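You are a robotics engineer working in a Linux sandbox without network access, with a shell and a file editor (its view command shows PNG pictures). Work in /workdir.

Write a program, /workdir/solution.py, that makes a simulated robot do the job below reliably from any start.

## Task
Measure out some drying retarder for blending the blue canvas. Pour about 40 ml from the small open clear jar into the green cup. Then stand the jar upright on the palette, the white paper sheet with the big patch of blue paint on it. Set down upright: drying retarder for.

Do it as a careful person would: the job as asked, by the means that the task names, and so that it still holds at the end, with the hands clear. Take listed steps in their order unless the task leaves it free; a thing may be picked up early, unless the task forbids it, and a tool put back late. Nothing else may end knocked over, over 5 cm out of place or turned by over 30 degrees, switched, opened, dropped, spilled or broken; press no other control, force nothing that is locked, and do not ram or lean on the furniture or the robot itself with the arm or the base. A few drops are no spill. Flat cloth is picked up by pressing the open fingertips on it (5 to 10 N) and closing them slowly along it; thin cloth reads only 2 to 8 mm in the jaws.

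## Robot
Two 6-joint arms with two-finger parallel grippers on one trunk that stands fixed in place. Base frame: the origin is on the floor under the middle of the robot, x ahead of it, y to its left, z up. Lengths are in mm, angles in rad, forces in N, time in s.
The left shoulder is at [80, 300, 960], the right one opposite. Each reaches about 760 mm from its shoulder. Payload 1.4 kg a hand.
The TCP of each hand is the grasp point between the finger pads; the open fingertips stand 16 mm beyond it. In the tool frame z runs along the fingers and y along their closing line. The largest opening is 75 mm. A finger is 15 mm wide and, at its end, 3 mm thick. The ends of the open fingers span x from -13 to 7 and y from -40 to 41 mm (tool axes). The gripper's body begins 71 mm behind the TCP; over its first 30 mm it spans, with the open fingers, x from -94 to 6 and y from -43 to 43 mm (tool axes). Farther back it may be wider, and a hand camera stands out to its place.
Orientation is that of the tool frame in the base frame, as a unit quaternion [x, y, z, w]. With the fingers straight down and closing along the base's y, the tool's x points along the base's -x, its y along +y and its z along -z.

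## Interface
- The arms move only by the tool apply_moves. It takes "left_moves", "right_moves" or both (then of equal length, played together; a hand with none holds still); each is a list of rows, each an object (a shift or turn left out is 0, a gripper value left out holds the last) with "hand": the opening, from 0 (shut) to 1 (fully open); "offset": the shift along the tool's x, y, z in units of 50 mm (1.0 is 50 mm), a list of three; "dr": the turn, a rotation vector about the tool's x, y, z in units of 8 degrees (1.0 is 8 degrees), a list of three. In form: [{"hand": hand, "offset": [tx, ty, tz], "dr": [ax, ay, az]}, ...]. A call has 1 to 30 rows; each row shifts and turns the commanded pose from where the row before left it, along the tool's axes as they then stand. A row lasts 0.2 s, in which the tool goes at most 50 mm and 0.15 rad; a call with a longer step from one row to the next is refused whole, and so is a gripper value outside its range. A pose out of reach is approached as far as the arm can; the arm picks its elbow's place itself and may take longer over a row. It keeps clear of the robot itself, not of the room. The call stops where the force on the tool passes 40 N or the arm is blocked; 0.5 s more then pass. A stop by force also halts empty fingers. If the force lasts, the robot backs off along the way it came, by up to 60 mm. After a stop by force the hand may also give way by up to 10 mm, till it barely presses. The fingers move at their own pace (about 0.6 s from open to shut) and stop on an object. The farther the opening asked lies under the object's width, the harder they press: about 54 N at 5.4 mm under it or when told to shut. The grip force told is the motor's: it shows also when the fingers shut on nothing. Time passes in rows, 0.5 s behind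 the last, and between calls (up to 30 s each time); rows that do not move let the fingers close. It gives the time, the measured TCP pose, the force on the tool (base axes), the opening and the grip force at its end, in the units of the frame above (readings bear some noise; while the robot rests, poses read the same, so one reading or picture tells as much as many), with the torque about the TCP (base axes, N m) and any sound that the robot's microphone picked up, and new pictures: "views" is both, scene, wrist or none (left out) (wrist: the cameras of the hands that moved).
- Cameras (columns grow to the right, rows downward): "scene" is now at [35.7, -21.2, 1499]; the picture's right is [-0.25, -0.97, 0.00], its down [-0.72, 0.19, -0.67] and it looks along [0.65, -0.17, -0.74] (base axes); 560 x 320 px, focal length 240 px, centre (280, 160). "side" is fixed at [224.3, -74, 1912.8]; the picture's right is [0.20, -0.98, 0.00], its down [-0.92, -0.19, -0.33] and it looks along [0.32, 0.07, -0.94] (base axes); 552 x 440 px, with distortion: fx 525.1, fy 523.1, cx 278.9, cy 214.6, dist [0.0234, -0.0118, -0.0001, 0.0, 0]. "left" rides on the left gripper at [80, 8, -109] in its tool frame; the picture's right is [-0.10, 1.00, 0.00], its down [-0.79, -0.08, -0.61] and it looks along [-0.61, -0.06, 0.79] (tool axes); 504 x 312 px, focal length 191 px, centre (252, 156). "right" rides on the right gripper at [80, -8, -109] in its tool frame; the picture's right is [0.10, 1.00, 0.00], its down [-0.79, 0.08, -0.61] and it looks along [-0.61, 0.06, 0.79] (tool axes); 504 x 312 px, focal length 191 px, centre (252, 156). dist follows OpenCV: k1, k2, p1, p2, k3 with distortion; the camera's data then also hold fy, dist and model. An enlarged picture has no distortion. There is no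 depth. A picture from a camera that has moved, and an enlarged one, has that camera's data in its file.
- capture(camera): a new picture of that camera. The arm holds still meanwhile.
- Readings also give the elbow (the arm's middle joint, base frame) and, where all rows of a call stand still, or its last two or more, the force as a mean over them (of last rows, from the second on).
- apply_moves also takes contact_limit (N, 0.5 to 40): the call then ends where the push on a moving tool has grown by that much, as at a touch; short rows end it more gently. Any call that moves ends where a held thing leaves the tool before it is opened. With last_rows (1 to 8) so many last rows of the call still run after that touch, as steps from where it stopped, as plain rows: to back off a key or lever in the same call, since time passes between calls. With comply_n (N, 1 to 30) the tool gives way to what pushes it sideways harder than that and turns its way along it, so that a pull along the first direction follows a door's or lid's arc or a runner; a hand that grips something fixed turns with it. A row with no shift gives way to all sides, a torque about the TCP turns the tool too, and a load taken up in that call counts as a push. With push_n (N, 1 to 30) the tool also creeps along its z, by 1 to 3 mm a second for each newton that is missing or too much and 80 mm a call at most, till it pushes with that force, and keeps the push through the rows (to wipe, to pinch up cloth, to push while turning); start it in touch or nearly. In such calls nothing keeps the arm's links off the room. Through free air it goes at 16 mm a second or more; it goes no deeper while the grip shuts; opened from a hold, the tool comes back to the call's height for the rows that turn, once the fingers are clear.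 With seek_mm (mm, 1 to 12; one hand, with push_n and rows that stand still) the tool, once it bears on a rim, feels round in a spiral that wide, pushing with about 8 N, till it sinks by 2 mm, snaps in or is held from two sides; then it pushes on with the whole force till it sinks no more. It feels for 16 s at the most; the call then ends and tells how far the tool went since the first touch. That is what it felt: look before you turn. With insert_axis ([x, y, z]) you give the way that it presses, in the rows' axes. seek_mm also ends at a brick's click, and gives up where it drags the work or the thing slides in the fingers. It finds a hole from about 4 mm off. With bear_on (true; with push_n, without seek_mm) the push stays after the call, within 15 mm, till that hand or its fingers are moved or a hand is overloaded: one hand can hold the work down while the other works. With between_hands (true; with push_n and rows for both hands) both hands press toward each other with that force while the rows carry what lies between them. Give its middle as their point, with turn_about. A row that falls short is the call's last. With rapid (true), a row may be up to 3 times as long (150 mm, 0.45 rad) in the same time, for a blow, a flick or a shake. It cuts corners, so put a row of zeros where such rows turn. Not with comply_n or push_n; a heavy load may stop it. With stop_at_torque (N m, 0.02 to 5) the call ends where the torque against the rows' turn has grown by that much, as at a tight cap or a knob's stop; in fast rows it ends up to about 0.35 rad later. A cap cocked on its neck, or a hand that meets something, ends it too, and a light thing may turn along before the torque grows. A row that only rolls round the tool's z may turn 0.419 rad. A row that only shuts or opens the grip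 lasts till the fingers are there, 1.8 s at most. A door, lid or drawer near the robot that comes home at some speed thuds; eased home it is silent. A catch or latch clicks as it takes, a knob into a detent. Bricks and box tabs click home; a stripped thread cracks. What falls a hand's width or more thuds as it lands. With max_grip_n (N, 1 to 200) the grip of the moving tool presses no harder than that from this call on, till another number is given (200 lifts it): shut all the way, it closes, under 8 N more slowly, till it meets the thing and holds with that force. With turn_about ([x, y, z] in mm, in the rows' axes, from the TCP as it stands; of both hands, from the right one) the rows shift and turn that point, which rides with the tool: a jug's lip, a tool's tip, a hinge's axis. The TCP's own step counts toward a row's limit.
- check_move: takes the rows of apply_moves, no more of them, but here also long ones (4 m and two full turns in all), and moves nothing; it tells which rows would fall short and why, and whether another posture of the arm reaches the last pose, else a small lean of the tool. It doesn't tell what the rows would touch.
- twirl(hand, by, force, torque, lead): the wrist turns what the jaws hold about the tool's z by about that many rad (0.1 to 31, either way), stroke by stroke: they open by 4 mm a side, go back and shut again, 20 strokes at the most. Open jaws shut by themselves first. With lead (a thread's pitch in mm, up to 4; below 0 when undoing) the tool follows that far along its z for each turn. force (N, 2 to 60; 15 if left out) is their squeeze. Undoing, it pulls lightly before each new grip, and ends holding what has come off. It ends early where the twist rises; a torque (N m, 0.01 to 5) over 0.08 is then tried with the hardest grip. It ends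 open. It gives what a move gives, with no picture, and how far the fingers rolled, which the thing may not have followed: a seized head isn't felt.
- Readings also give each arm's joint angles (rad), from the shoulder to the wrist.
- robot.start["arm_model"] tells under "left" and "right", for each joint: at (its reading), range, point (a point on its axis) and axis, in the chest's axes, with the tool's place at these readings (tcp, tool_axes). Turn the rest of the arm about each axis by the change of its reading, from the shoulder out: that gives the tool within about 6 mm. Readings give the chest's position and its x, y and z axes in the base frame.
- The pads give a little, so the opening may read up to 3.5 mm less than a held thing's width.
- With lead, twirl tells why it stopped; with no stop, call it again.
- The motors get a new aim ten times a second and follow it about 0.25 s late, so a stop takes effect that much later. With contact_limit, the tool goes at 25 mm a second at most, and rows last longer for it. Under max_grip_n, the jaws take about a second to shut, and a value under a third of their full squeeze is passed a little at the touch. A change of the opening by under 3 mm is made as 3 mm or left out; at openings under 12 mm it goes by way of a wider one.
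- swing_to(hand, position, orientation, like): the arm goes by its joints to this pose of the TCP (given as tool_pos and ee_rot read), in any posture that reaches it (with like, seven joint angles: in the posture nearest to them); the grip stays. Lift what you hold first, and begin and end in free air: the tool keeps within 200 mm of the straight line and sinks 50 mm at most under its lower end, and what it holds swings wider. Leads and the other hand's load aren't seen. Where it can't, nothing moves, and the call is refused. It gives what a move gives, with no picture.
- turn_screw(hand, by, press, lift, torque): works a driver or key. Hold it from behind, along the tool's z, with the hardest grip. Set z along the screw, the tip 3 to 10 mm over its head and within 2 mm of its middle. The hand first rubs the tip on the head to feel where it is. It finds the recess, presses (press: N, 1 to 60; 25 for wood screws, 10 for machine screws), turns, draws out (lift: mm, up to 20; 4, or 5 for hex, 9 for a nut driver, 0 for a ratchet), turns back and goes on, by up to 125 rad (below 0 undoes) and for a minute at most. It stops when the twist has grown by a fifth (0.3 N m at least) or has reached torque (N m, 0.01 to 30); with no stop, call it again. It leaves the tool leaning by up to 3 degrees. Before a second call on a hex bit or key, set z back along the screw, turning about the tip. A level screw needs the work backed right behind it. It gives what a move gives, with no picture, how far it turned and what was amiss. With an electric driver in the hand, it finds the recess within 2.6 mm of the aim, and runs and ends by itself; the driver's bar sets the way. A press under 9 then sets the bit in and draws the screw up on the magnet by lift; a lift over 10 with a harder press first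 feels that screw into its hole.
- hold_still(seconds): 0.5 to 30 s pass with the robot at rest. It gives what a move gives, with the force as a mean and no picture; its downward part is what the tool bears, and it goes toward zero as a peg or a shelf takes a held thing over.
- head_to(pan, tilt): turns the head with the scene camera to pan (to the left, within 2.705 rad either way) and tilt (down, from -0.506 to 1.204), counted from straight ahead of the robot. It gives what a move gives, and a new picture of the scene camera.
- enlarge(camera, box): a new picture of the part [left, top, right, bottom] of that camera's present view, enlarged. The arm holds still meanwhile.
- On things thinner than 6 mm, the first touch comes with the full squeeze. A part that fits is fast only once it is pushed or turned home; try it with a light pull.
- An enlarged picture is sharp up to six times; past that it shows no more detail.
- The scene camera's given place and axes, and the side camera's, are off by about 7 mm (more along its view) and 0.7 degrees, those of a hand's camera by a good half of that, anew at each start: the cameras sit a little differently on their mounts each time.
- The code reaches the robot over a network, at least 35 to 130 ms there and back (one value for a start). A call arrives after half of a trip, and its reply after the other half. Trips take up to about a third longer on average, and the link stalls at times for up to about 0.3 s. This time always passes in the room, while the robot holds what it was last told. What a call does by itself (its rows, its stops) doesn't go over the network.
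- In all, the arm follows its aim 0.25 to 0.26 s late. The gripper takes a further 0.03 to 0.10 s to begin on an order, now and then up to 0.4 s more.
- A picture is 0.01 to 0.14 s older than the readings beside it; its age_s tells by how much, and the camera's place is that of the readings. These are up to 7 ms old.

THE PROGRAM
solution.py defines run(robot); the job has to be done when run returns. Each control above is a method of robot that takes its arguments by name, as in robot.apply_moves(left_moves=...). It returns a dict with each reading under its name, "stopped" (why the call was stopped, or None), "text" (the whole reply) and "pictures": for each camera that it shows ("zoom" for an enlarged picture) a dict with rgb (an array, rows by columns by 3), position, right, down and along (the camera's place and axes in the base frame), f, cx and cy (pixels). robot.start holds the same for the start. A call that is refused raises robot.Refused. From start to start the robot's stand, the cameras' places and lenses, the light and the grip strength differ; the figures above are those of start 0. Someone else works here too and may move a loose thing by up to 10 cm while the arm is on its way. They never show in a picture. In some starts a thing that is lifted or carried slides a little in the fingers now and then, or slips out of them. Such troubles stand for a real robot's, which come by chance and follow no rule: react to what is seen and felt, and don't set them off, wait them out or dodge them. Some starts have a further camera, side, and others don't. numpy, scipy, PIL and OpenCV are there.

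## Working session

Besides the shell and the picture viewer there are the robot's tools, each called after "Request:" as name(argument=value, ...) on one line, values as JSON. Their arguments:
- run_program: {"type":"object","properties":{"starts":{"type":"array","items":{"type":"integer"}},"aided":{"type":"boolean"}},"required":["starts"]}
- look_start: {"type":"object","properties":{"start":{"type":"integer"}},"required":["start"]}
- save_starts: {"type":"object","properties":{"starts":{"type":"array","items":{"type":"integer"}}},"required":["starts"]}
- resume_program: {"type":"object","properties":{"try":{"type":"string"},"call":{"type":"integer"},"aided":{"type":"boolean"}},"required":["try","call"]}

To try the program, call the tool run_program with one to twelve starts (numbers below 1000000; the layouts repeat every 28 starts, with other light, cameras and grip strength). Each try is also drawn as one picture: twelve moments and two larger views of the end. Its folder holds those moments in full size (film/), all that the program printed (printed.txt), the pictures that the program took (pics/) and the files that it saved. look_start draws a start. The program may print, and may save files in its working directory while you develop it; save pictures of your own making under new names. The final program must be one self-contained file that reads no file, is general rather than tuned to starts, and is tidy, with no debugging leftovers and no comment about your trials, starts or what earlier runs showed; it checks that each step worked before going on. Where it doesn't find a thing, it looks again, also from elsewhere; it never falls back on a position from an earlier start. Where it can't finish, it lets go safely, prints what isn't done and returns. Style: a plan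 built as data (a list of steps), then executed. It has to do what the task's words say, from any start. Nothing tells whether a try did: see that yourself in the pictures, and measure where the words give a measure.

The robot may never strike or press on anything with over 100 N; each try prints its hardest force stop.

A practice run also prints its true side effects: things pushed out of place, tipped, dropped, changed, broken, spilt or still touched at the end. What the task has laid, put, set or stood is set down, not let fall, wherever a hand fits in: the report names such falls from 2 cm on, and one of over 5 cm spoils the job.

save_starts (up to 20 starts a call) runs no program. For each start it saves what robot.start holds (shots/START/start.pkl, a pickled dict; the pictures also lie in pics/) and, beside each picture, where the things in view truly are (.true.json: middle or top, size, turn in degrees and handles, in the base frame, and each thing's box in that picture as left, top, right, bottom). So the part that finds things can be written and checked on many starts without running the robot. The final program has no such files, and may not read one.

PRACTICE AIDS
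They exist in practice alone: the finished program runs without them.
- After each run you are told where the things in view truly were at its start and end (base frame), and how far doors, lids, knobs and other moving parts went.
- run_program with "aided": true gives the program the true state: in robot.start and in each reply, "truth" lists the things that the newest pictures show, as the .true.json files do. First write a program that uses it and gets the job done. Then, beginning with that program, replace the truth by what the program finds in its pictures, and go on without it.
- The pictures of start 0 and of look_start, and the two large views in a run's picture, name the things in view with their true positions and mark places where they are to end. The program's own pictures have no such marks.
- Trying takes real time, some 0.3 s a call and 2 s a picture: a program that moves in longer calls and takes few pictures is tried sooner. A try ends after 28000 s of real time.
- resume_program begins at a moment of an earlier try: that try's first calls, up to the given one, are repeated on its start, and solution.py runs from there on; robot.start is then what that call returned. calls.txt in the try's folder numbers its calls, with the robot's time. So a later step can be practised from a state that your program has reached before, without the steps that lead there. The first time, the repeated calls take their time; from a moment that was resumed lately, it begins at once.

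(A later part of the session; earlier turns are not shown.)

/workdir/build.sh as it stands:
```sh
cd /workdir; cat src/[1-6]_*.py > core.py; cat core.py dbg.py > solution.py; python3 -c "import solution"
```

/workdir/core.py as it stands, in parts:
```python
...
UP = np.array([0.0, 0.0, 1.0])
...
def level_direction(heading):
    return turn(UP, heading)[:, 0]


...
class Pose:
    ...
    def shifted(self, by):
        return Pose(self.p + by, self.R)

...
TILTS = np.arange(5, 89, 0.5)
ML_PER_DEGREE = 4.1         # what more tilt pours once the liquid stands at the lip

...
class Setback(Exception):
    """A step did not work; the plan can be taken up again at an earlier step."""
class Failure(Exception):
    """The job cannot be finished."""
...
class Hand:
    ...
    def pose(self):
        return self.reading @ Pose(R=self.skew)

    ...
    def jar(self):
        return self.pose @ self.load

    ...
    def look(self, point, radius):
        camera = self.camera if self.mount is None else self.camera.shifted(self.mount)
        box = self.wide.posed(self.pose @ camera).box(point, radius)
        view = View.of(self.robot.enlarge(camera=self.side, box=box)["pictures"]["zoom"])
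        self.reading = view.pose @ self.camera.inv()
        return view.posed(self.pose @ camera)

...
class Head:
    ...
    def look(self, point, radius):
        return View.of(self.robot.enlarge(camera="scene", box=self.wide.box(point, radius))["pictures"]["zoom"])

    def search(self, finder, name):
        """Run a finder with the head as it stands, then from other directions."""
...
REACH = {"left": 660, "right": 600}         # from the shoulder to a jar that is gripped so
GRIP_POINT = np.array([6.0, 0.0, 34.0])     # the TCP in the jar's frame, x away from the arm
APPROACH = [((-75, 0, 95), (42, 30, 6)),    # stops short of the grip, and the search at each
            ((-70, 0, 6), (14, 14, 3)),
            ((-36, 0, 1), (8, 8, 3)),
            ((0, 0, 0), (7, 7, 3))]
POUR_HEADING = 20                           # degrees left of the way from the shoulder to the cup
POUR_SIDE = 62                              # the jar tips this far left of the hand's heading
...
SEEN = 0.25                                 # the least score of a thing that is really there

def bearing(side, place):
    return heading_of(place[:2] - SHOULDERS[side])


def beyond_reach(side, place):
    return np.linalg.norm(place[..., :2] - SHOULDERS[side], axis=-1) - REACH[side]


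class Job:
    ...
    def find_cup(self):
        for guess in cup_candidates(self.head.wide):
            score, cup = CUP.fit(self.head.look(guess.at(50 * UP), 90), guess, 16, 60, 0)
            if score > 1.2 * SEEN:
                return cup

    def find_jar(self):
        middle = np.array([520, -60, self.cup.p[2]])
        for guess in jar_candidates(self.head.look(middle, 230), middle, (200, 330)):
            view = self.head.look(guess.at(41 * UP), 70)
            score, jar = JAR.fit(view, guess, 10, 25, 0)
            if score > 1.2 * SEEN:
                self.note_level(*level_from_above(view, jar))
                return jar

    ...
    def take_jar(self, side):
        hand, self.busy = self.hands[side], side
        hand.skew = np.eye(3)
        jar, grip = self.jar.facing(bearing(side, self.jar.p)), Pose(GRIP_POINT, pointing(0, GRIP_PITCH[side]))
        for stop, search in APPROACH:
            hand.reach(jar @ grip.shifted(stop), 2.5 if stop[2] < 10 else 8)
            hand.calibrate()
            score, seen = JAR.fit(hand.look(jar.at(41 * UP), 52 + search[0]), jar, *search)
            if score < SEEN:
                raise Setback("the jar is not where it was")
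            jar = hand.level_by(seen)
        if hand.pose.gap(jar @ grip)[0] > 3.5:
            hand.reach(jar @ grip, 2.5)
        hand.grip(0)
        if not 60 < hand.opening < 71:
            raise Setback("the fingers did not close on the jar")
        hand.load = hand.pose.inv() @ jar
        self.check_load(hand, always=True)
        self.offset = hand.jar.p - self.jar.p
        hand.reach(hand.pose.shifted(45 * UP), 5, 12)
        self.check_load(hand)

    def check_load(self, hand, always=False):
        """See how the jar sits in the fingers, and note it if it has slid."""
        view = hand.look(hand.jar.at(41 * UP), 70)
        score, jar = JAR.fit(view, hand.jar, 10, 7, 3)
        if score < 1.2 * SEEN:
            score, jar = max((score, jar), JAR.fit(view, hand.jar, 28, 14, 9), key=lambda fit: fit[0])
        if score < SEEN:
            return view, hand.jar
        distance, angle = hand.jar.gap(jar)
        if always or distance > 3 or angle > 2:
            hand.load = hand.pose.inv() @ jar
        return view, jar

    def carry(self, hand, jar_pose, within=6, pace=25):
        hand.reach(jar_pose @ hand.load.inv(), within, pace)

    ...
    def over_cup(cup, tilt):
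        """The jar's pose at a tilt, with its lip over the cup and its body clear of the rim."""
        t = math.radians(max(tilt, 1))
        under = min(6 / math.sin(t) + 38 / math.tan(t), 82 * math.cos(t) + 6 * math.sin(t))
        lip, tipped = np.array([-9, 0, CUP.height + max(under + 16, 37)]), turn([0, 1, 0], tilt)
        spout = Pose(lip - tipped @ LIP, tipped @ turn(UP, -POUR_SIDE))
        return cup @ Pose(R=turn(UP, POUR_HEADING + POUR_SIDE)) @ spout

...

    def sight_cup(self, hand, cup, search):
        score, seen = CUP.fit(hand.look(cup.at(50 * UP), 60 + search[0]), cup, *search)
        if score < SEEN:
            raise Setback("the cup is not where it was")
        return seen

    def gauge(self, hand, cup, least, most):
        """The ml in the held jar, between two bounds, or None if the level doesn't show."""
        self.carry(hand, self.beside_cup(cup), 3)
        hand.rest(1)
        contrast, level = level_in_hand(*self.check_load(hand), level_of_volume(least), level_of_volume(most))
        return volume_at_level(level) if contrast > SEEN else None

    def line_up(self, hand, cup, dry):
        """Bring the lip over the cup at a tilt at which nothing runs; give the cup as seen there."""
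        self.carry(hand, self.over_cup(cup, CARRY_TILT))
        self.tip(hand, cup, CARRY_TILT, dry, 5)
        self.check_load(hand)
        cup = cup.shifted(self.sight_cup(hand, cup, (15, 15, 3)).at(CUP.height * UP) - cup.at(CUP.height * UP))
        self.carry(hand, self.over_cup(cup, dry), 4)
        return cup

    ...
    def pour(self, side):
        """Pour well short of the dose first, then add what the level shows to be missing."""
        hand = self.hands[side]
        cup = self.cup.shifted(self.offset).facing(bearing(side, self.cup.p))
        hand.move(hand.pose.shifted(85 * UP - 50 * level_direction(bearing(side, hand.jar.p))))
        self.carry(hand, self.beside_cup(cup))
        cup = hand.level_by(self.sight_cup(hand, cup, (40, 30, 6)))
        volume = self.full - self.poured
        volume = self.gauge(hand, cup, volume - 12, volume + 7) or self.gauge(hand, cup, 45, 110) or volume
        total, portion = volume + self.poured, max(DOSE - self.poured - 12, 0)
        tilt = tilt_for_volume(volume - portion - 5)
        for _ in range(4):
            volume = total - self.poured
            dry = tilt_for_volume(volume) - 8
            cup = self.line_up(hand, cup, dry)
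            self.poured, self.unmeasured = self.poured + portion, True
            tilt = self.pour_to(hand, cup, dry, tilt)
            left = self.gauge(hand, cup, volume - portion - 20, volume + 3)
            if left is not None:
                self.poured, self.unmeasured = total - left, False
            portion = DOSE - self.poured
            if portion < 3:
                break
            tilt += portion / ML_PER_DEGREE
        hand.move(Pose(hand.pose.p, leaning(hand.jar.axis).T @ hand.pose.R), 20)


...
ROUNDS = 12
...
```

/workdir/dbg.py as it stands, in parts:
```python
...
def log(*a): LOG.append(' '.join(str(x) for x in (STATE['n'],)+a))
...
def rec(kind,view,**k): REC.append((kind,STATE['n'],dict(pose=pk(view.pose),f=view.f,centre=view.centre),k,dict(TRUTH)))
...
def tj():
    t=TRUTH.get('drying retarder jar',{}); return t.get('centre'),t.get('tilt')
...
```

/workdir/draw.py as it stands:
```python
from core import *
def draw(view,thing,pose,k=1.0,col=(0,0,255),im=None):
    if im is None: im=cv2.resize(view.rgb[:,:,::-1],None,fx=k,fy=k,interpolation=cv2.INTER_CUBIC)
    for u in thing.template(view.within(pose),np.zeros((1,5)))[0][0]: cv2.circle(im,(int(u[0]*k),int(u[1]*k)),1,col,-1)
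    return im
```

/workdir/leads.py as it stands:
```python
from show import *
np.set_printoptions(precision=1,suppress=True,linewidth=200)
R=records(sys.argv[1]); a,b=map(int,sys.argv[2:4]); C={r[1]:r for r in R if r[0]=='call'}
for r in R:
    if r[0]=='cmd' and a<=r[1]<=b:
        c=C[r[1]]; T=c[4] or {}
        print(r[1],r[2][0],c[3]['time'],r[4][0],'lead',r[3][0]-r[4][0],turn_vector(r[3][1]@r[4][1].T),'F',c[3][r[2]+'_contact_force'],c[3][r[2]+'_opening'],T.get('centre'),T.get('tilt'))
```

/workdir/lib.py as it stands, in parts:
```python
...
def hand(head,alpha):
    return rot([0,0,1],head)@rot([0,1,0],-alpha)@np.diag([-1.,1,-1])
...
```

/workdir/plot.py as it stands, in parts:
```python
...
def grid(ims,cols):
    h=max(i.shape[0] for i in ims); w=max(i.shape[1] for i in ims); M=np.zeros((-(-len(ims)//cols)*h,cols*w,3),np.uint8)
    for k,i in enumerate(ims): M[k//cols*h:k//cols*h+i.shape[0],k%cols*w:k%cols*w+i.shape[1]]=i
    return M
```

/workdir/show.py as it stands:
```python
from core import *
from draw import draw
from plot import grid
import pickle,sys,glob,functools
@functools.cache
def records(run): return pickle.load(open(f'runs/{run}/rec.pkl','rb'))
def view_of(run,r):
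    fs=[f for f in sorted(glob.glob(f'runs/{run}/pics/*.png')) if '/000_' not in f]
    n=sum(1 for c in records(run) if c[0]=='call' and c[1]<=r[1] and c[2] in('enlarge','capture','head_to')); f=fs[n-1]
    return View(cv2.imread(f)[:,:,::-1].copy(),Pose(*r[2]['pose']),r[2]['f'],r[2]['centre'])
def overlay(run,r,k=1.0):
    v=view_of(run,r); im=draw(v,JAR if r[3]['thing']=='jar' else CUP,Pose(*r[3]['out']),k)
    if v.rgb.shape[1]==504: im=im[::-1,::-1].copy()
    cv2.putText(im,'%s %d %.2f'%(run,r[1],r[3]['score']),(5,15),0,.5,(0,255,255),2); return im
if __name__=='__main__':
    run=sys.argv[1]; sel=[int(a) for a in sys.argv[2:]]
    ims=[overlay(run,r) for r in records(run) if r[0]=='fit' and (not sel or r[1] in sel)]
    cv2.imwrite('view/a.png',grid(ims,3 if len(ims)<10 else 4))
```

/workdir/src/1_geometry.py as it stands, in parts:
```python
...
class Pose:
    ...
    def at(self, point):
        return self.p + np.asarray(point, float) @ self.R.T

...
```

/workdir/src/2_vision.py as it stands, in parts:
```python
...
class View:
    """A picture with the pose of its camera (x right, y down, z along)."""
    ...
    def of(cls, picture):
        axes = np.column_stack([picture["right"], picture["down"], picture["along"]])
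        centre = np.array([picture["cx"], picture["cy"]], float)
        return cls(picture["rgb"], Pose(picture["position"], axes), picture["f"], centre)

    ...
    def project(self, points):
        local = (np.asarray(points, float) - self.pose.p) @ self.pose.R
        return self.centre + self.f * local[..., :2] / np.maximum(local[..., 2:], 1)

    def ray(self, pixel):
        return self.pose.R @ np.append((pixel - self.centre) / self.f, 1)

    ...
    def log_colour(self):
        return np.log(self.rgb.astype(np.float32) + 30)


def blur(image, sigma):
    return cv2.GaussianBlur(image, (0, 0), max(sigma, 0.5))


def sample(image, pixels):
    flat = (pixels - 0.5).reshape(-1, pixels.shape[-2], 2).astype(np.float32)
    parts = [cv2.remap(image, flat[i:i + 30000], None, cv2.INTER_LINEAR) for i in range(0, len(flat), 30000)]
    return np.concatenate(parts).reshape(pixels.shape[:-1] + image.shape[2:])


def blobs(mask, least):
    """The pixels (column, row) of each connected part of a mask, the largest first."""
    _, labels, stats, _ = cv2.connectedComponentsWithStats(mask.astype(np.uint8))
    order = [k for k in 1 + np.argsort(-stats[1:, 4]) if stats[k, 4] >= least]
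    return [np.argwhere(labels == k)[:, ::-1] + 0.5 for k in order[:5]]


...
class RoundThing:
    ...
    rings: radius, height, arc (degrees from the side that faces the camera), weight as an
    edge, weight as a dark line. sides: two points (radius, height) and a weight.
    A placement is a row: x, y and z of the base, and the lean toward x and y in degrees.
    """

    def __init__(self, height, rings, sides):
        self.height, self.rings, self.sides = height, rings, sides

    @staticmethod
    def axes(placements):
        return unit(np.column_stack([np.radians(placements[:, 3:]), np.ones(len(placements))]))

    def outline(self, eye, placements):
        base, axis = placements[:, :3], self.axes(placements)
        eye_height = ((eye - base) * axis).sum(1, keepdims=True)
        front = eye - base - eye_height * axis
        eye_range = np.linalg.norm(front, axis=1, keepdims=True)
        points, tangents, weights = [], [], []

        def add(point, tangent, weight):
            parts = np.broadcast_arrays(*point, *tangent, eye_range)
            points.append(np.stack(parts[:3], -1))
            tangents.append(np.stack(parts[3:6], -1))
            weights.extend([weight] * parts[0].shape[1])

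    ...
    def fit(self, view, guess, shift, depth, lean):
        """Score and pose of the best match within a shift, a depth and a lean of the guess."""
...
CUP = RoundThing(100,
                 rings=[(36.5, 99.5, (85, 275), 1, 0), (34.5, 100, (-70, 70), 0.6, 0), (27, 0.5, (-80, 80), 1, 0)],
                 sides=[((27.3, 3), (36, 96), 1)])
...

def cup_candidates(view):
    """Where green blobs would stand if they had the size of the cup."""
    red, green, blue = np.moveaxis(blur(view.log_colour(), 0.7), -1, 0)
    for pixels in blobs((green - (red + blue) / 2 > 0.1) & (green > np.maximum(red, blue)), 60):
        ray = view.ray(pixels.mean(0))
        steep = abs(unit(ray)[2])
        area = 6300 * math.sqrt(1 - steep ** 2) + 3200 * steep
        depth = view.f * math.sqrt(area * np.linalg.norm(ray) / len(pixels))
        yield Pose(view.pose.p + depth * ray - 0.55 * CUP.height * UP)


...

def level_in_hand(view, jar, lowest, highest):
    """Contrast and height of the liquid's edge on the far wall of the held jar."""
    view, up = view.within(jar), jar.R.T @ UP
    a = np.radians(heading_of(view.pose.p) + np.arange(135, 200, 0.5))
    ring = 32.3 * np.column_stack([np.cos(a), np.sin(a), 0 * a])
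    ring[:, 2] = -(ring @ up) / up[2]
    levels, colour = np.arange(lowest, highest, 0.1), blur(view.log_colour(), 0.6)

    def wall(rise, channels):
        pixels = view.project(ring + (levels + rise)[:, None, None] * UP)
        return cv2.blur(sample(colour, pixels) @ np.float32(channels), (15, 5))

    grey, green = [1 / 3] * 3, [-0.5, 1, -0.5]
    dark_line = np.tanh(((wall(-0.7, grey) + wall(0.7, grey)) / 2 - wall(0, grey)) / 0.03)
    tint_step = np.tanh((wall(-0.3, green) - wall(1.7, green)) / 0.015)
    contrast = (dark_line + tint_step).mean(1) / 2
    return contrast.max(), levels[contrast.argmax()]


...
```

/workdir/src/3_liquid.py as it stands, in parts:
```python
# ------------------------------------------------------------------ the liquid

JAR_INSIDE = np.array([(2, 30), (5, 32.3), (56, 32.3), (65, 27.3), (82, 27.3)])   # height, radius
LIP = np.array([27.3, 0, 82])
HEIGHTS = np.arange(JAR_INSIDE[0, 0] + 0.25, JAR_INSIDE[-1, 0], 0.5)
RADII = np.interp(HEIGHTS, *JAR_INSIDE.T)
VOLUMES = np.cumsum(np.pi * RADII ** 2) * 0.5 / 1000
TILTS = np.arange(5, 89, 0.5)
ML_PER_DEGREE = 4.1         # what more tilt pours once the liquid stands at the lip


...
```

```bash
cd /workdir && for s in 13 14 15 16; do echo == $s; grep -E "INJ|moved|fit cup \((40|15)|\(42|level_|pour_to|\|" runs/016_start$s/log.txt | cut -c1-110 | awk '{$1=$1};1' | sed 's/level_from_above/H/;s/level_in_hand/h/;s/fit //' | tr '\n' ';'; echo; done; python3 leads.py 016_start14 70 100 | cut -c1-160
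```

```text
== 13
10 H 0.035 83.6;10 INJ jar [-13.1 86.6 0. ];12 jar (42, 30, 6) 0.24 [ 24.4 -50.7 19.8] [ -1.7 -10.9];20 H 0.035 83.6;20 INJ cup [-40.1 -80.6 0. ];22 jar (42, 30, 6) 0.43 [-2.7 -0.6 -1.3] [-3.2 -0.1];39 cup (40, 30, 6) 0.22 [ 7.2 -42. 36.6] [-2.6 1. ];54 H 0.035 84.5;54 INJ cup [-35.2 19. 0. ];56 jar (42, 30, 6) 0.45 [-3. 0.3 -2.6] [-3.3 0.5];72 cup (40, 30, 6) 0.66 [ 29.9 -15.5 2.5] [0.7 0.7];76 h 0.63 81.7;82 cup (15, 15, 3) 0.46 [-3.9 1.1 3.3] [0.9 0.6];104 H 0.033 51.1;106 jar (42, 30, 6) 0.43 [-2.9 -2.1 4.2] [-2.8 -0.4];123 cup (40, 30, 6) 0.64 [ 1.2 1. -3.5] [0.2 0.2];126 h 0.56 48.3;130 cup (15, 15, 3) 0.39 [-1.9 2.1 -0.1] [1.1 0.9];138 pour_to goal 76.1 reached 76.4;143 h 0.60 43.7;158 H 0.035 47.2;158 INJ spot;160 jar (42, 30, 6) 0.48 [17.3 16.9 25.4] [-2. -6.];193 H 0.023 167.1;
== 14
10 H 0.042 83.6;10 INJ jar [11.9 71.1 0. ];12 jar (42, 30, 6) 0.18 [-16.9 7.2 37.1] [0.8 7. ];20 H 0.042 83.6;20 INJ cup [-42.3 79.5 0. ];23 jar (42, 30, 6) 0.49 [15. -7.2 -7.2] [-3.2 -0.9];40 cup (40, 30, 6) 0.23 [ 38.3 -21.2 -6.3] [-8.8 -9.7];55 H 0.042 83.6;55 INJ cup [ 22.6 -33. 0. ];57 jar (42, 30, 6) 0.47 [17.5 -6.4 -8.1] [-2. -1.2];75 cup (40, 30, 6) 0.30 [ 21.3 53.7 -32. ] [ 2.6 -7.9];78 h 0.30 76.1;79 !! moved mixing cup [530.0, 250.0, 910.0] [554.0, 267.0, 910.0];80 !! moved mixing cup [554.0, 267.0, 910.0] [557.0, 273.0, 910.0];83 !! moved mixing cup [557.0, 273.0, 910.0] [559.0, 310.0, 892.0];85 cup (15, 15, 3) 0.07 [ 3. 17.3 -5.7] [-4.3 4.6];
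== 15
10 H 0.045 98.3;10 INJ jar [-21. 70.2 0. ];12 jar (42, 30, 6) 0.22 [ 42.3 -47. 15. ] [ 1.6 -0.8];20 H 0.044 98.6;20 INJ cup [-44.7 -78.1 0. ];22 jar (42, 30, 6) 0.44 [ 18.2 -14.3 5.8] [-2.3 -5.7];45 cup (40, 30, 6) 0.20 [ 24.6 -38.8 23.6] [-2.6 -1.4];61 H 0.044 99.3;61 INJ cup [-39.7 -4.9 0. ];63 jar (42, 30, 6) 0.44 [ 20.7 -14.1 4.3] [-2.2 -5.7];79 cup (40, 30, 6) 0.33 [25.2 0.6 26.3] [-1.2 1.7];82 h 0.51 98.1;88 cup (15, 15, 3) 0.33 [11.3 11.8 -0.2] [-0.2 -0.9];110 H 0.040 68.1;112 jar (42, 30, 6) 0.43 [ 19.4 -14.8 5.6] [-2.4 -5.7];129 cup (40, 30, 6) 0.65 [ 8.8 4.4 -11.8] [-0.6 0.4];133 h 0.65 66.6;138 cup (15, 15, 3) 0.41 [ 6.7 12.4 -3.4] [ 0.3 -2.6];147 pour_to goal 70.9 reached 70.8;151 h 0.65 66.6;156 cup (15, 15, 3) 0.43 [-0.8 3.3 8.6] [-0.2 -2.1];165 pour_to goal 73.2 reached 73.1;170 h 0.64 58.1;186 H 0.041 60.0;186 INJ spot;188 jar (42, 30, 6) 0.43 [ 13.8 -0.4 -16.6] [-0.7 -1.9];216 H 0.025 122.6;218 jar (42, 30, 6) 0.44 [ 12.1 4.9 -13. ] [ 0.1 -1.6];251 H 0.177 168.1;
== 16
10 H 0.044 90.8;10 INJ jar [ -6.7 -93.9 0. ];12 jar (42, 30, 6) 0.16 [ 5.1 -5.4 -6.7] [-4.9 5.9];20 H 0.045 91.1;20 INJ cup [ 5.5 89.8 0. ];22 jar (42, 30, 6) 0.46 [ 2.8 -17.3 3.9] [-1.7 -0.5];40 cup (40, 30, 6) 0.32 [-1.1 -9.4 46. ] [-1. 3.6];43 h 0.41 91.5;49 cup (15, 15, 3) 0.16 [-11.2 -3.5 -3.1] [ 1.7 -4. ];65 H 0.041 90.4;65 INJ cup [ 31.6 -24.5 0. ];67 jar (42, 30, 6) 0.44 [ 2.8 -17.1 3.5] [-1.5 -0.6];88 cup (40, 30, 6) 0.48 [-34.9 20.5 -4.3] [-0.3 0.6];92 h 0.63 89.2;97 cup (15, 15, 3) 0.44 [-2.3 5.8 2.4] [ 1. -0.];120 H 0.040 61.9;122 jar (42, 30, 6) 0.44 [ -2. -18.7 6. ] [-2. 0.2];142 cup (40, 30, 6) 0.64 [ 3.9 -1.7 -7.5] [-0.1 0.8];146 h 0.62 60.1;150 cup (15, 15, 3) 0.40 [-1.6 8.1 2.2] [ 1.2 -1. ];162 pour_to goal 72.7 reached 72.9;168 h 0.59 54.5;172 cup (15, 15, 3) 0.36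 [0.3 1.9 0.4] [ 1.1 -0.1];180 pour_to goal 74.2 reached 74.1;185 h 0.60 51.9;201 H 0.039 53.4;201 INJ spot;203 jar (42, 30, 6) 0.46 [-17.6 -6.2 0.1] [0.4 1.9];231 H 0.026 128.5;233 jar (42, 30, 6) 0.44 [-13.1 -9.5 -1.3] [-0.7 1.4];264 H 0.140 167.5;
70 l 100.1 [503.6 -72.1 942. ] lead [ 3.1 -5.5 23.3] [-2.1 -2.4  0.1] F [0.8, -0.4, -2.7] 65.4 [500.0, -67.0, 945.0] 1
72 l 102.0 [ 467.5  -43.4 1029.5] lead [ 0.8 -2.1 20.8] [-2.  -2.2  0. ] F [0.1, 1.2, -4.2] 65.4 [464.0, -39.0, 1033.0] 0
73 l 104.6 [ 452.4  117.6 1039. ] lead [ 2.5  1.2 10.6] [-0.8 -1.4  0.2] F [-0.5, -0.4, -2.6] 65.4 [448.0, 118.0, 1046.0] 19
74 l 105.4 [ 454.7  120.8 1031.9] lead [1.9 1.3 7.5] [-0.3 -1.3  0.6] F [4.5, -2.0, 2.5] 65.4 [450.0, 121.0, 1040.0] 19
76 l 108.5 [451.9 165.2 976.9] lead [3.5 1.7 7.6] [-0.4 -2.1 -0.2] F [3.7, -1.7, 0.5] 65.4 [446.0, 166.0, 985.0] 14
77 l 110.1 [451.8 165.3 976.9] lead [3.6 1.6 7.6] [-0.4 -2.1 -0.2] F [3.4, -1.8, 0.1] 65.4 [446.0, 166.0, 985.0] 14
79 l 113.9 [545.7 208.5 984.6] lead [ 2.1  5.1 -6.2] [0.  0.5 1.1] F [-6.5, -1.3, -0.3] 65.4 [536.0, 208.0, 990.0] 19
80 l 115.1 [552.8 213.4 982.8] lead [ -6.3   3.9 -17.8] [1.1 3.4 0.8] F [-7.8, 1.2, 0.1] 65.4 [543.0, 212.0, 989.0] 16
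81 l 116.0 [552.5 211.5 981.7] lead [-14.5   4.6 -28.3] [1.6 5.6 0.6] F [-3.9, 1.8, 2.7] 65.4 [543.0, 211.0, 988.0] 15
82 l 116.8 [552.7 212.2 981.1] lead [-22.8   4.6 -38.2] [1.8 7.9 0.3] F [4.3, -0.8, 8.3] 65.4 [544.0, 211.0, 988.0] 15
83 l 119.8 [516.7 202.3 922.4] lead [ 0.5  0.2 -5.1] [-1.2  0.6  0.1] F [-2.9, -0.5, 2.5] 65.4 [510.0, 204.0, 927.0] 51
86 l 124.4 [514.1 204.4 939.3] lead [ 3.1 -1.9  8. ] [ 0.1 -1.5 -0.1] F [3.7, -1.9, 0.6] 65.4 [505.0, 203.0, 946.0] 6
87 l 128.8 [505.1 -68.3 958.7] lead [ 2.2 -6.2  6.6] [-0.7 -1.  -1. ] F [-3.7, 4.8, -2.2] 65.4 [500.0, -64.0, 963.0] 11
88 l 130.0 [501.9 -76.2 944.8] lead [ 4.5 -2.5 19.1] [-2.2 -2.1 -0. ] F [7.5, -7.5, -1.1] 65.4 [495.0, -73.0, 947.0] 7
89 l 130.8 [504.7 -73.2 959.6] lead [ 4.  -1.9 16.7] [-1.9 -1.9  0.5] F [3.9, -4.3, -1.1] 65.4 [498.0, -70.0, 962.0] 9
91 l 133.0 [503.9 -71.1 928.4] lead [ 3.7 -3.3  3.4] [-1.1 -0.7  0.7] F [-0.7, 0.8, 1.5] 65.4 [497.0, -67.0, 932.0] 10
92 l 133.9 [503.4 -70.9 911.4] lead [ 4.5 -5.   7.3] [-1.3 -1.2  0.6] F [-8.2, 7.6, -1.0] 65.4 [497.0, -67.0, 915.0] 8
93 l 134.7 [503.4 -72.7 912.3] lead [ 5.3 -4.8 10.3] [-1.3 -1.6  0.4] F [-4.3, 3.3, -2.2] 65.4 [497.0, -68.0, 916.0] 8
94 l 135.5 [504.7 -71.9 913.4] lead [ 4.8 -5.4 12.1] [-1.3 -1.7  0. ] F [-0.6, 1.4, -1.8] 65.4 [498.0, -67.0, 916.0] 8
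95 l 138.5 [507.2 -74.  901.6] lead [ -3.    1.5 -16.3] [ 1.1  1.4 -0.2] F [-1.9, 1.4, 4.1] 65.4 [501.0, -69.0, 906.0] 10
96 l 139.9 [508.2 -73.8 902.6] lead [-1.  -0.2 -5. ] [0.4 0.3 0. ] F [3.4, -3.5, 1.8] 65.4 [501.0, -70.0, 906.0] 10
97 l 140.8 [507.8 -74.2 902.3] lead [-0.6  0.2 -4.7] [ 0.3  0.4 -0. ] F [1.0, -0.6, 1.7] 74.9 [509.0, -72.0, 901.0] 0
98 l 143.2 [452.9 -26.5 935.1] lead [-3.3  0.6  2.5] [0.2 0.2 0.1] F [3.5, -2.9, -1.0] 74.9 [508.0, -72.0, 901.0] 0
99 l 144.2 [450.4 -24.4 978. ] lead [-0.8 -1.5  9.5] [-0.4 -0.3 -0. ] F [-1.0, 1.1, -3.1] 74.9 [508.0, -72.0, 901.0] 0
100 l 148.2 [ 338.8  447.1 1057.4] lead [0.4 1.4 2.1] [ 0.2  0.1 -0.1] F [-0.8, -1.5, -2.5] 74.9 [508.0, -72.0, 901.0] 0
```

```bash
cd /workdir && python3 - <<'EOF'
s=open('src/2_vision.py').read()
old=s[s.index("def cup_candidates"):s.index("        ray = view.ray(pixels.mean(0))")]
s=s.replace(old,'''def green_mask(view):
    red, green, blue = np.moveaxis(blur(view.log_colour(), 0.7), -1, 0)
    return (green - (red + blue) / 2 > 0.1) & (green > np.maximum(red, blue))


def cup_cover(view, cup):
    """The share of the picture's green that lies within the outline of a cup at this pose."""
    a = np.radians(np.arange(0, 360, 10))
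    rings = [np.column_stack([r * np.cos(a), r * np.sin(a), z + 0 * a]) for r, z in ((29, -2), (38.5, 102))]
    green, outline = green_mask(view), cv2.convexHull(view.project(cup.at(np.vstack(rings))).astype(np.int32))
    inside = cv2.fillConvexPoly(np.zeros(green.shape, np.uint8), outline, 1) > 0
    return (green & inside).sum() / max(green.sum(), 0.3 * inside.sum(), 1)


def cup_candidates(view):
    """Where green blobs would stand if they had the size of the cup."""
    for pixels in blobs(green_mask(view), 60):
''')
open('src/2_vision.py','w').write(s)
EOF
sh build.sh; cat > t23.py <<'EOF'
from show import *
import collections,os
np.set_printoptions(precision=2,suppress=True,linewidth=200)
S=collections.defaultdict(list)
for d in sorted(glob.glob('runs/01[5-9]_*')+glob.glob('runs/0[2-9]*_*')):
    run=d[5:]
    if not os.path.exists(d+'/rec.pkl'): continue
    for r in records(run):
        if r[0]!='fit': continue
        k=(r[3]['thing'],r[3]['search']); sc=r[3]['score']
        if k[0]=='cup':
            cv=cup_cover(view_of(run,r),Pose(*r[3]['out'])); S[k].append(sc); S[('cover',k[1])].append(cv)
            if cv<.93 or sc<.35: print(run,r[1],k,'%.2f cover %.2f'%(sc,cv))
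        else: S[k].append(sc)
for k,v in S.items(): v=np.sort(v); print(k,len(v),v[:9],'med %.2f'%np.median(v))
EOF
python3 t23.py; python3 - <<'EOF'
import sys; sys.path.insert(0,'/workdir')
from show import *
ims=[overlay(run,r,) for run,ns in (('016_start14',(75,)),('016_start15',(79,129,138)),('016_start16',(88,))) for r in records(run) if r[0]=='fit' and r[1] in ns]
import json
f=sorted(glob.glob('runs/016_start13/pics/*_scene.png'))[-4]; j=json.load(open(f[:-3]+'json')); j['rgb']=cv2.imread(f)[:,:,::-1].copy(); v=View.of(j)
xs,ys=np.meshgrid(np.arange(780,468,-1.),np.arange(30,-474,-1.),indexing='ij'); ims.append(sample(v.rgb,v.project(np.dstack([xs,ys,0*xs+860])))[:,:,::-1].copy())
cv2.imwrite('view/a.png',grid(ims,3))
EOF
```

```text
016_start13 39 ('cup', (40, 30, 6)) 0.22 cover 0.00
016_start14 40 ('cup', (40, 30, 6)) 0.23 cover 0.05
016_start14 75 ('cup', (40, 30, 6)) 0.30 cover 0.74
016_start14 85 ('cup', (15, 15, 3)) 0.07 cover 0.10
016_start14 102 ('cup', (16, 60, 0)) 0.10 cover 0.76
016_start14 104 ('cup', (16, 60, 0)) 0.10 cover 0.83
016_start14 106 ('cup', (16, 60, 0)) 0.14 cover 0.81
016_start14 108 ('cup', (16, 60, 0)) 0.12 cover 0.71
016_start15 45 ('cup', (40, 30, 6)) 0.20 cover 0.00
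016_start15 79 ('cup', (40, 30, 6)) 0.33 cover 0.93
016_start15 88 ('cup', (15, 15, 3)) 0.33 cover 0.97
016_start16 40 ('cup', (40, 30, 6)) 0.32 cover 0.00
016_start16 49 ('cup', (15, 15, 3)) 0.16 cover 0.04
('cup', (16, 60, 0)) 47 [0.1  0.1  0.12 0.14 0.62 0.62 0.62 0.62 0.62] med 0.63
('cover', (16, 60, 0)) 47 [0.71 0.76 0.81 0.83 0.99 0.99 0.99 1.   1.  ] med 1.00
('jar', (10, 25, 0)) 43 [0.42 0.42 0.43 0.44 0.44 0.44 0.44 0.45 0.45] med 0.47
('jar', (42, 30, 6)) 34 [0.16 0.18 0.22 0.24 0.41 0.43 0.43 0.43 0.43] med 0.44
('jar', (14, 14, 3)) 30 [0.37 0.38 0.38 0.38 0.38 0.39 0.39 0.4  0.4 ] med 0.41
('jar', (8, 8, 3)) 30 [0.36 0.36 0.37 0.37 0.37 0.37 0.37 0.38 0.38] med 0.40
('jar', (7, 7, 3)) 30 [0.34 0.34 0.35 0.35 0.35 0.35 0.35 0.35 0.36] med 0.37
('jar', (10, 7, 3)) 152 [0.34 0.34 0.35 0.35 0.35 0.35 0.36 0.36 0.36] med 0.41
('cup', (40, 30, 6)) 17 [0.2  0.22 0.23 0.3  0.32 0.33 0.48 0.63 0.63] med 0.63
('cover', (40, 30, 6)) 17 [0.   0.   0.   0.05 0.74 0.93 1.   1.   1.  ] med 1.00
('cup', (15, 15, 3)) 22 [0.07 0.16 0.33 0.36 0.36 0.39 0.39 0.4  0.4 ] med 0.41
('cover', (15, 15, 3)) 22 [0.04 0.1  0.97 1.   1.   1.   1.   1.   1.  ] med 1.00
```

View /workdir/view/a.png

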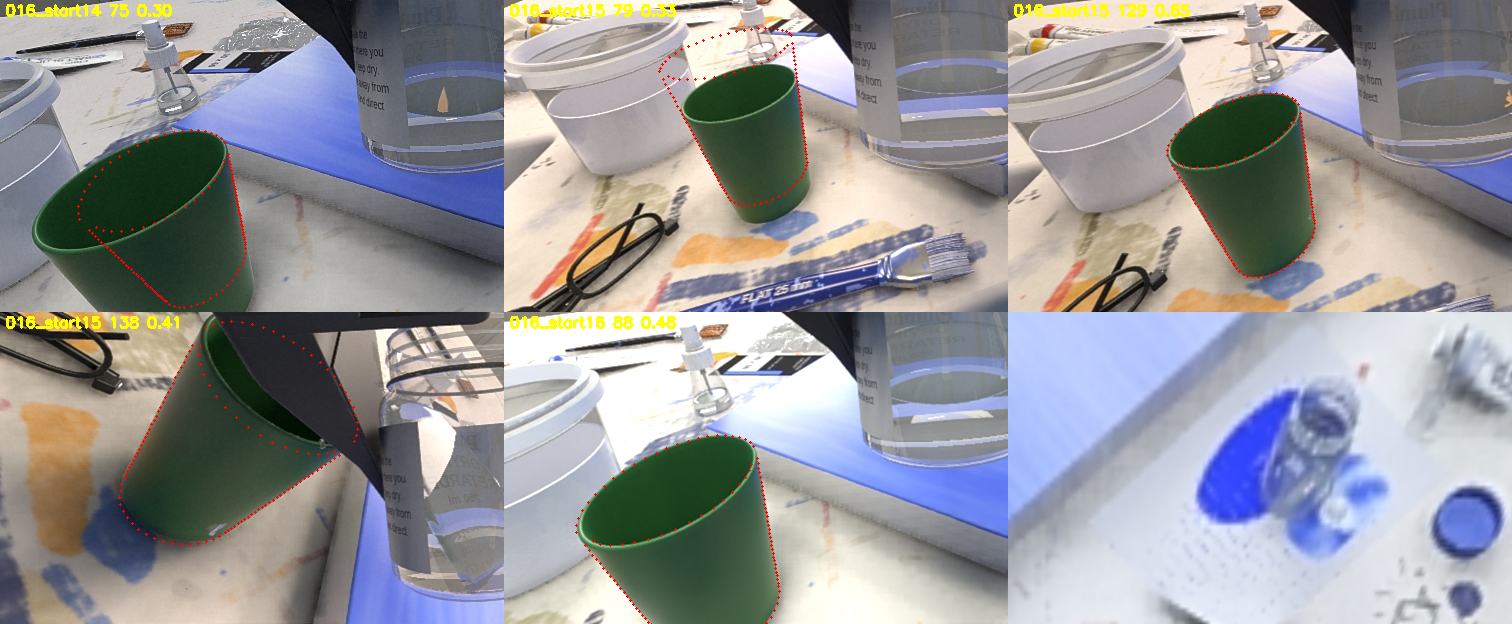

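```bash
cd /workdir && cat > t24.py <<'EOF'
from show import *
import json
np.set_printoptions(precision=2,suppress=True,linewidth=200)
rows=[]
for s in range(40):
    st=pickle.load(open(f'shots/{s}/start.pkl','rb'))
    for cam in ('left','scene'):
        v=View.of(st['pictures'][cam]); T={t['name']:t for t in json.load(open(f'shots/{s}/pics/000_{cam}.true.json'))['things']}
        r,g,b=np.moveaxis(blur(v.log_colour(),.7),-1,0); m=g-np.maximum(r,b)
        out=np.ones(m.shape,bool)
        if 'mixing cup' in T:
            l,t,rr,bb=T['mixing cup']['box']; out[max(t-3,0):bb+3,max(l-3,0):rr+3]=False; ins=m[t:bb,l:rr]; ins=ins[ins>.05]
            rows.append((cam=='left',np.percentile(ins,25) if len(ins)>80 else 9,np.median(ins) if len(ins)>80 else 9,np.sort(m[out])[-60]))
        else: rows.append((cam=='left',9,9,np.sort(m[out])[-60]))
R=np.array(rows)
for k in (0,1): x=R[R[:,0]==k]; print(k,'cup p25',np.sort(x[:,1])[:5],'med',np.sort(x[:,2])[:5],'other',np.sort(x[:,3])[-5:])
EOF
python3 t24.py
```

```text
Traceback (most recent call last):
  File "/workdir/t24.py", line 12, in <module>
    l,t,rr,bb=T['mixing cup']['box']; out[max(t-3,0):bb+3,max(l-3,0):rr+3]=False; ins=m[t:bb,l:rr]; ins=ins[ins>.05]
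              ~~~~~~~~~~~~~~~^^^^^^^
KeyError: 'box'
```

```bash
cd /workdir && sed -i "s/        if 'mixing cup' in T:/        if 'mixing cup' in T and 'box' not in T['mixing cup']: continue\n        if 'mixing cup' in T:/" t24.py && python3 t24.py
```

```text
0 cup p25 [0.11 0.11 0.12 0.12 0.12] med [0.14 0.14 0.15 0.16 0.16] other [0.03 0.03 0.03 0.05 0.06]
1 cup p25 [0.09 0.1  0.1  0.1  0.12] med [0.13 0.14 0.16 0.16 0.16] other [0.02 0.02 0.02 0.03 0.04]
```

```bash
cd /workdir && cat > t25.py <<'EOF'
from show import *
import json,core
np.set_printoptions(precision=2,suppress=True,linewidth=200)
def mk(th):
    def gm(view):
        red, green, blue = np.moveaxis(blur(view.log_colour(), 0.7), -1, 0)
        return (green - (red + blue) / 2 > 0.1) & (green > np.maximum(red, blue)+th)
    return gm
for th in (0,.03,.05,.07):
    core.green_mask=mk(th); E=[]
    for d in sorted(glob.glob('runs/01[3-9]_*')):
        run=d[5:]
        if not glob.glob(d+'/rec.pkl'): continue
        r=[r for r in records(run) if r[0]=='fit' and r[3]['thing']=='cup'][0]
        f=sorted(glob.glob(d+'/pics/*_scene.png'))[1]; j=json.load(open(f[:-3]+'json')); j['rgb']=cv2.imread(f)[:,:,::-1].copy(); v=View.of(j)
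        g=next(core.cup_candidates(v)); E.append(np.linalg.norm(g.p-v.pose.p)-np.linalg.norm(r[3]['out'][0]-v.pose.p))
    print(th,np.sort(E).round())
EOF
python3 t25.py
```

```text
0 [ 0.  8. 10. 11. 13. 14. 21. 22. 24. 26. 28. 28. 29. 36. 42. 44.]
0.03 [ 2.  8. 14. 14. 16. 17. 23. 23. 25. 27. 28. 28. 31. 37. 45. 50.]
0.05 [ 4. 10. 14. 17. 19. 24. 25. 28. 28. 29. 29. 29. 31. 39. 51. 56.]
0.07 [ 7. 16. 17. 19. 22. 26. 32. 32. 33. 34. 35. 36. 41. 44. 60. 70.]
```

```bash
cd /workdir && python3 - <<'EOF'
s=open('src/2_vision.py').read()
s=s.replace("(green > np.maximum(red, blue))","(green - np.maximum(red, blue) > 0.04)")
s=s.replace("area = 6300 * math.sqrt(1 - steep ** 2) + 3200 * steep","area = 5850 * math.sqrt(1 - steep ** 2) + 3000 * steep")
open('src/2_vision.py','w').write(s)
s=open('src/5_job.py').read()
def sub(a,b,new):
    global s
    i=s.index(a); j=s.index(b,i); s=s[:i]+new+s[j:]
def rep(a,b):
    global s
    assert a in s,a; s=s.replace(a,b)
sub("APPROACH =","POUR_HEADING",'''APPROACH = [((-75, 0, 95), (42, 30, 6), 0.3),    # stops on the way to the grip, the search at each
            ((-75, 0, 80), (20, 24, 4), 0.32),   # and the least score that counts as the jar
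            ((-70, 0, 6), (14, 14, 3), 0.27),
            ((-36, 0, 1), (8, 8, 3), 0.25),
            ((0, 0, 0), (7, 7, 3), 0.25)]
''')
sub("SEEN =","\n\n\ndef bearing","SEEN = 0.25                                 # the least score of a match in the hand")
rep("""guess, 16, 60, 0)
            if score > 1.2 * SEEN:""","""guess, 16, 70, 0)
            if score > 0.4:""")
rep("""guess, 10, 25, 0)
            if score > 1.2 * SEEN:""","""guess, 10, 25, 0)
            if score > 0.3:""")
rep("for stop, search in APPROACH:","for stop, search, least in APPROACH:")
rep("""            if score < SEEN:
                raise Setback("the jar is not""","""            if score < least:
                raise Setback("the jar is not""")
rep("if score < 1.2 * SEEN:","if score < SEEN + 0.07:")
sub("    def sight_cup","    def gauge",'''    @staticmethod
    def sight_cup(hand, cup, search, least):
        view = hand.look(cup.at(50 * UP), 65 + search[0])
        score, seen = CUP.fit(view, cup, *search)
        if score < least or cup_cover(view, seen) < 0.9:
            raise Setback("the cup is not where it was")
        return seen

''')
rep("""        cup = cup.shifted(self.sight_cup(hand, cup, (15, 15, 3)).at(CUP.height * UP) - cup.at(CUP.height * UP))
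""","""        seen = self.sight_cup(hand, cup, (15, 15, 3), 0.27)
        cup = cup.shifted(seen.at(CUP.height * UP) - cup.at(CUP.height * UP))
""")
rep("self.sight_cup(hand, cup, (40, 30, 6))","self.sight_cup(hand, cup, (40, 45, 6), 0.45)")
rep("if portion < 3:","if portion < 2.5:")
open('src/5_job.py','w').write(s)
EOF
sh build.sh; cat > spill.py <<'EOF'


# ---- development: pour beside the cup once, to read the amount from the practice report
_line_up=Job.line_up
def line_up(self,hand,cup,dry):
    cup=_line_up(self,hand,cup,dry); moved=cup.shifted([10,-110,0]); self.carry(hand,self.over_cup(moved,dry),3); self.real=cup; return moved
Job.line_up=line_up
_pt=Job.pour_to
def pour_to(self,hand,cup,dry,goal):
    r=_pt(self,hand,cup,dry,goal+2); left=self.gauge(hand,self.real,30,100); print('left',left); raise Failure('test over')
Job.pour_to=pour_to
EOF
cat core.py dbg.py spill.py > solution.py
```

```text
(no output)
```

Request:
run_program(starts=[9], aided=true)

```text
start 9: the program ran to its end; ended at 94 s after 63 calls; force stops 0; side effects: spilled 34 ml or g; something was spilt; picture: runs/017_start9/film.png
truly, at the start (base frame, mm): drying retarder jar middle [493.0, -19.0, 901.0], turned 82.0 degrees; mixing cup middle [530.0, 300.0, 910.0], turned 90.0 degrees; palette sheet middle [595.0, -224.0, 862.0], its own corners [[773.0, -262.0, 860.0], [572.0, -43.0, 860.0], [426.0, -187.0, 896.0], [618.0, -404.0, 860.0]], 100% lying open; blue flat brush middle [440.0, 289.0, 866.0], turned -94.0 degrees; blue flat brush bristles middle [433.0, 184.0, 864.0], turned to 0.3 degrees (shut 0.0, open 55.0); reading glasses middle [473.0, 409.0, 876.0], turned 139.0 degrees; drying retarder jar lid middle [565.0, -419.0, 867.0],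 turned 90.0 degrees; glasses right arm middle [477.0, 421.0, 865.0], turned to 0.0 degrees (shut 0.0, open 87.0); glasses left arm middle [491.0, 421.0, 865.0], turned to -0.0 degrees (shut 0.0, open 77.0); clear dust cap middle [662.0, -370.0, 876.0], turned 90.0 degrees; titanium white tube cap middle [725.0, -386.0, 880.0], turned 78.0 degrees; titanium white paint tube middle [707.0, -448.0, 871.0], turned 78.0 degrees; rinse water tub middle [645.0, 431.0, 919.0], turned 147.0 degrees
truly, at the end (base frame, mm): drying retarder jar middle [496.0, -21.0, 901.0], turned 81.0 degrees; mixing cup middle [530.0, 300.0, 910.0], turned 90.0 degrees; palette sheet middle [595.0, -224.0, 862.0], its own corners [[773.0, -262.0, 860.0], [572.0, -43.0, 860.0], [426.0, -187.0, 896.0], [618.0, -404.0, 860.0]], 100% lying open; reading glasses middle [473.0, 409.0, 876.0], turned 139.0 degrees; glasses right arm middle [477.0, 421.0, 865.0], turned to 0.0 degrees (shut 0.0, open 87.0); glasses left arm middle [491.0, 421.0, 865.0], turned to -0.0 degrees (shut 0.0, open 77.0); blue flat brush middle [440.0, 289.0, 866.0], turned -94.0 degrees; drying retarder jar lid middle [565.0, -419.0, 867.0], turned 90.0 degrees; rinse water tub middle [645.0, 431.0, 919.0], turned 147.0 degrees; blue flat brush bristles middle [433.0, 184.0, 864.0], turned to 0.3 degrees (shut 0.0, open 55.0); clear dust cap middle [662.0, -370.0, 876.0], turned 90.0 degrees; titanium white paint tube middle [707.0, -448.0, 871.0], turned 78.0 degrees; titanium white tube cap middle [725.0, -386.0, 880.0], turned 78.0 degrees
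truly, parts that move: blue flat brush bristles turns from 0 (shut) to 55 (open) degrees: 0.3 at the start, 0.3 to 0.3 on the way, 0.3 at the end; glasses right arm turns from 0 (shut) to 87 (open) degrees: 0 at the start, 0 to 0 on the way, 0 at the end; glasses left arm turns from 0 (shut) to 77 (open) degrees: -0 at the start, -0 to -0 on the way, -0 at the end; mist bottle button slides from 0 (shut) to 6 (open) mm: -0 at the start, -0 to -0 on the way, -0 at the end
left 49.01003475746934
Stopped, as test over. Not done: pour 40 ml into the green cup; stand the jar on the palette.
```

```bash
cd /workdir && sh build.sh; grep -E "level_|pour_to" runs/017_start9/log.txt
```

```text
10 level_from_above 0.036 88.5
34 level_in_hand 0.66 84.0
48 pour_to goal 75.8 reached 75.9
52 level_in_hand 0.65 49.0
```

```bash
cd /workdir && sed -i 's/^ML_PER_DEGREE = 4.1 /ML_PER_DEGREE = 3.7 /' src/3_liquid.py && sh build.sh && cat > inject.py <<'EOF'


# ---- development: wrong beliefs, to exercise the recovery paths
RNG=np.random.default_rng(); INJ={'round':0}; ROUNDS=20
_survey=Job.survey
def off(a,b): return RNG.uniform(a,b)*level_direction(RNG.uniform(0,360))
def survey(self):
    _survey(self); INJ['round']+=1; k=INJ['round']; REACH['left']=660
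    if k==1: REACH['left']=660+beyond_reach('left',self.jar.p)-15; log('INJ relay')
    if 2<=k<=4: d=off(30,80); self.jar=self.jar.shifted(d); log('INJ jar',d)
    if 2<=k<=8: d=off(25,70); self.cup=self.cup.shifted(d); log('INJ cup',d)
Job.survey=survey
_lu=Job.line_up
def line_up(self,hand,cup,dry):
    c=_lu(self,hand,cup,dry); t=TRUTH['mixing cup']['centre']; j=TRUTH['drying retarder jar']['centre']
    log('INJ error of cup relative to jar',(c.at(50*UP)-hand.jar.at(41*UP))-np.subtract(t,j))
    if INJ['round']<=8: raise Setback('injected')
    return c
Job.line_up=line_up
_pb=Job.put_back
def put_back(self,side):
    _pb(self,side); log('INJ put back',tj())
Job.put_back=put_back
EOF
cat core.py dbg.py inject.py > solution.py
```

```text
(no output)
```

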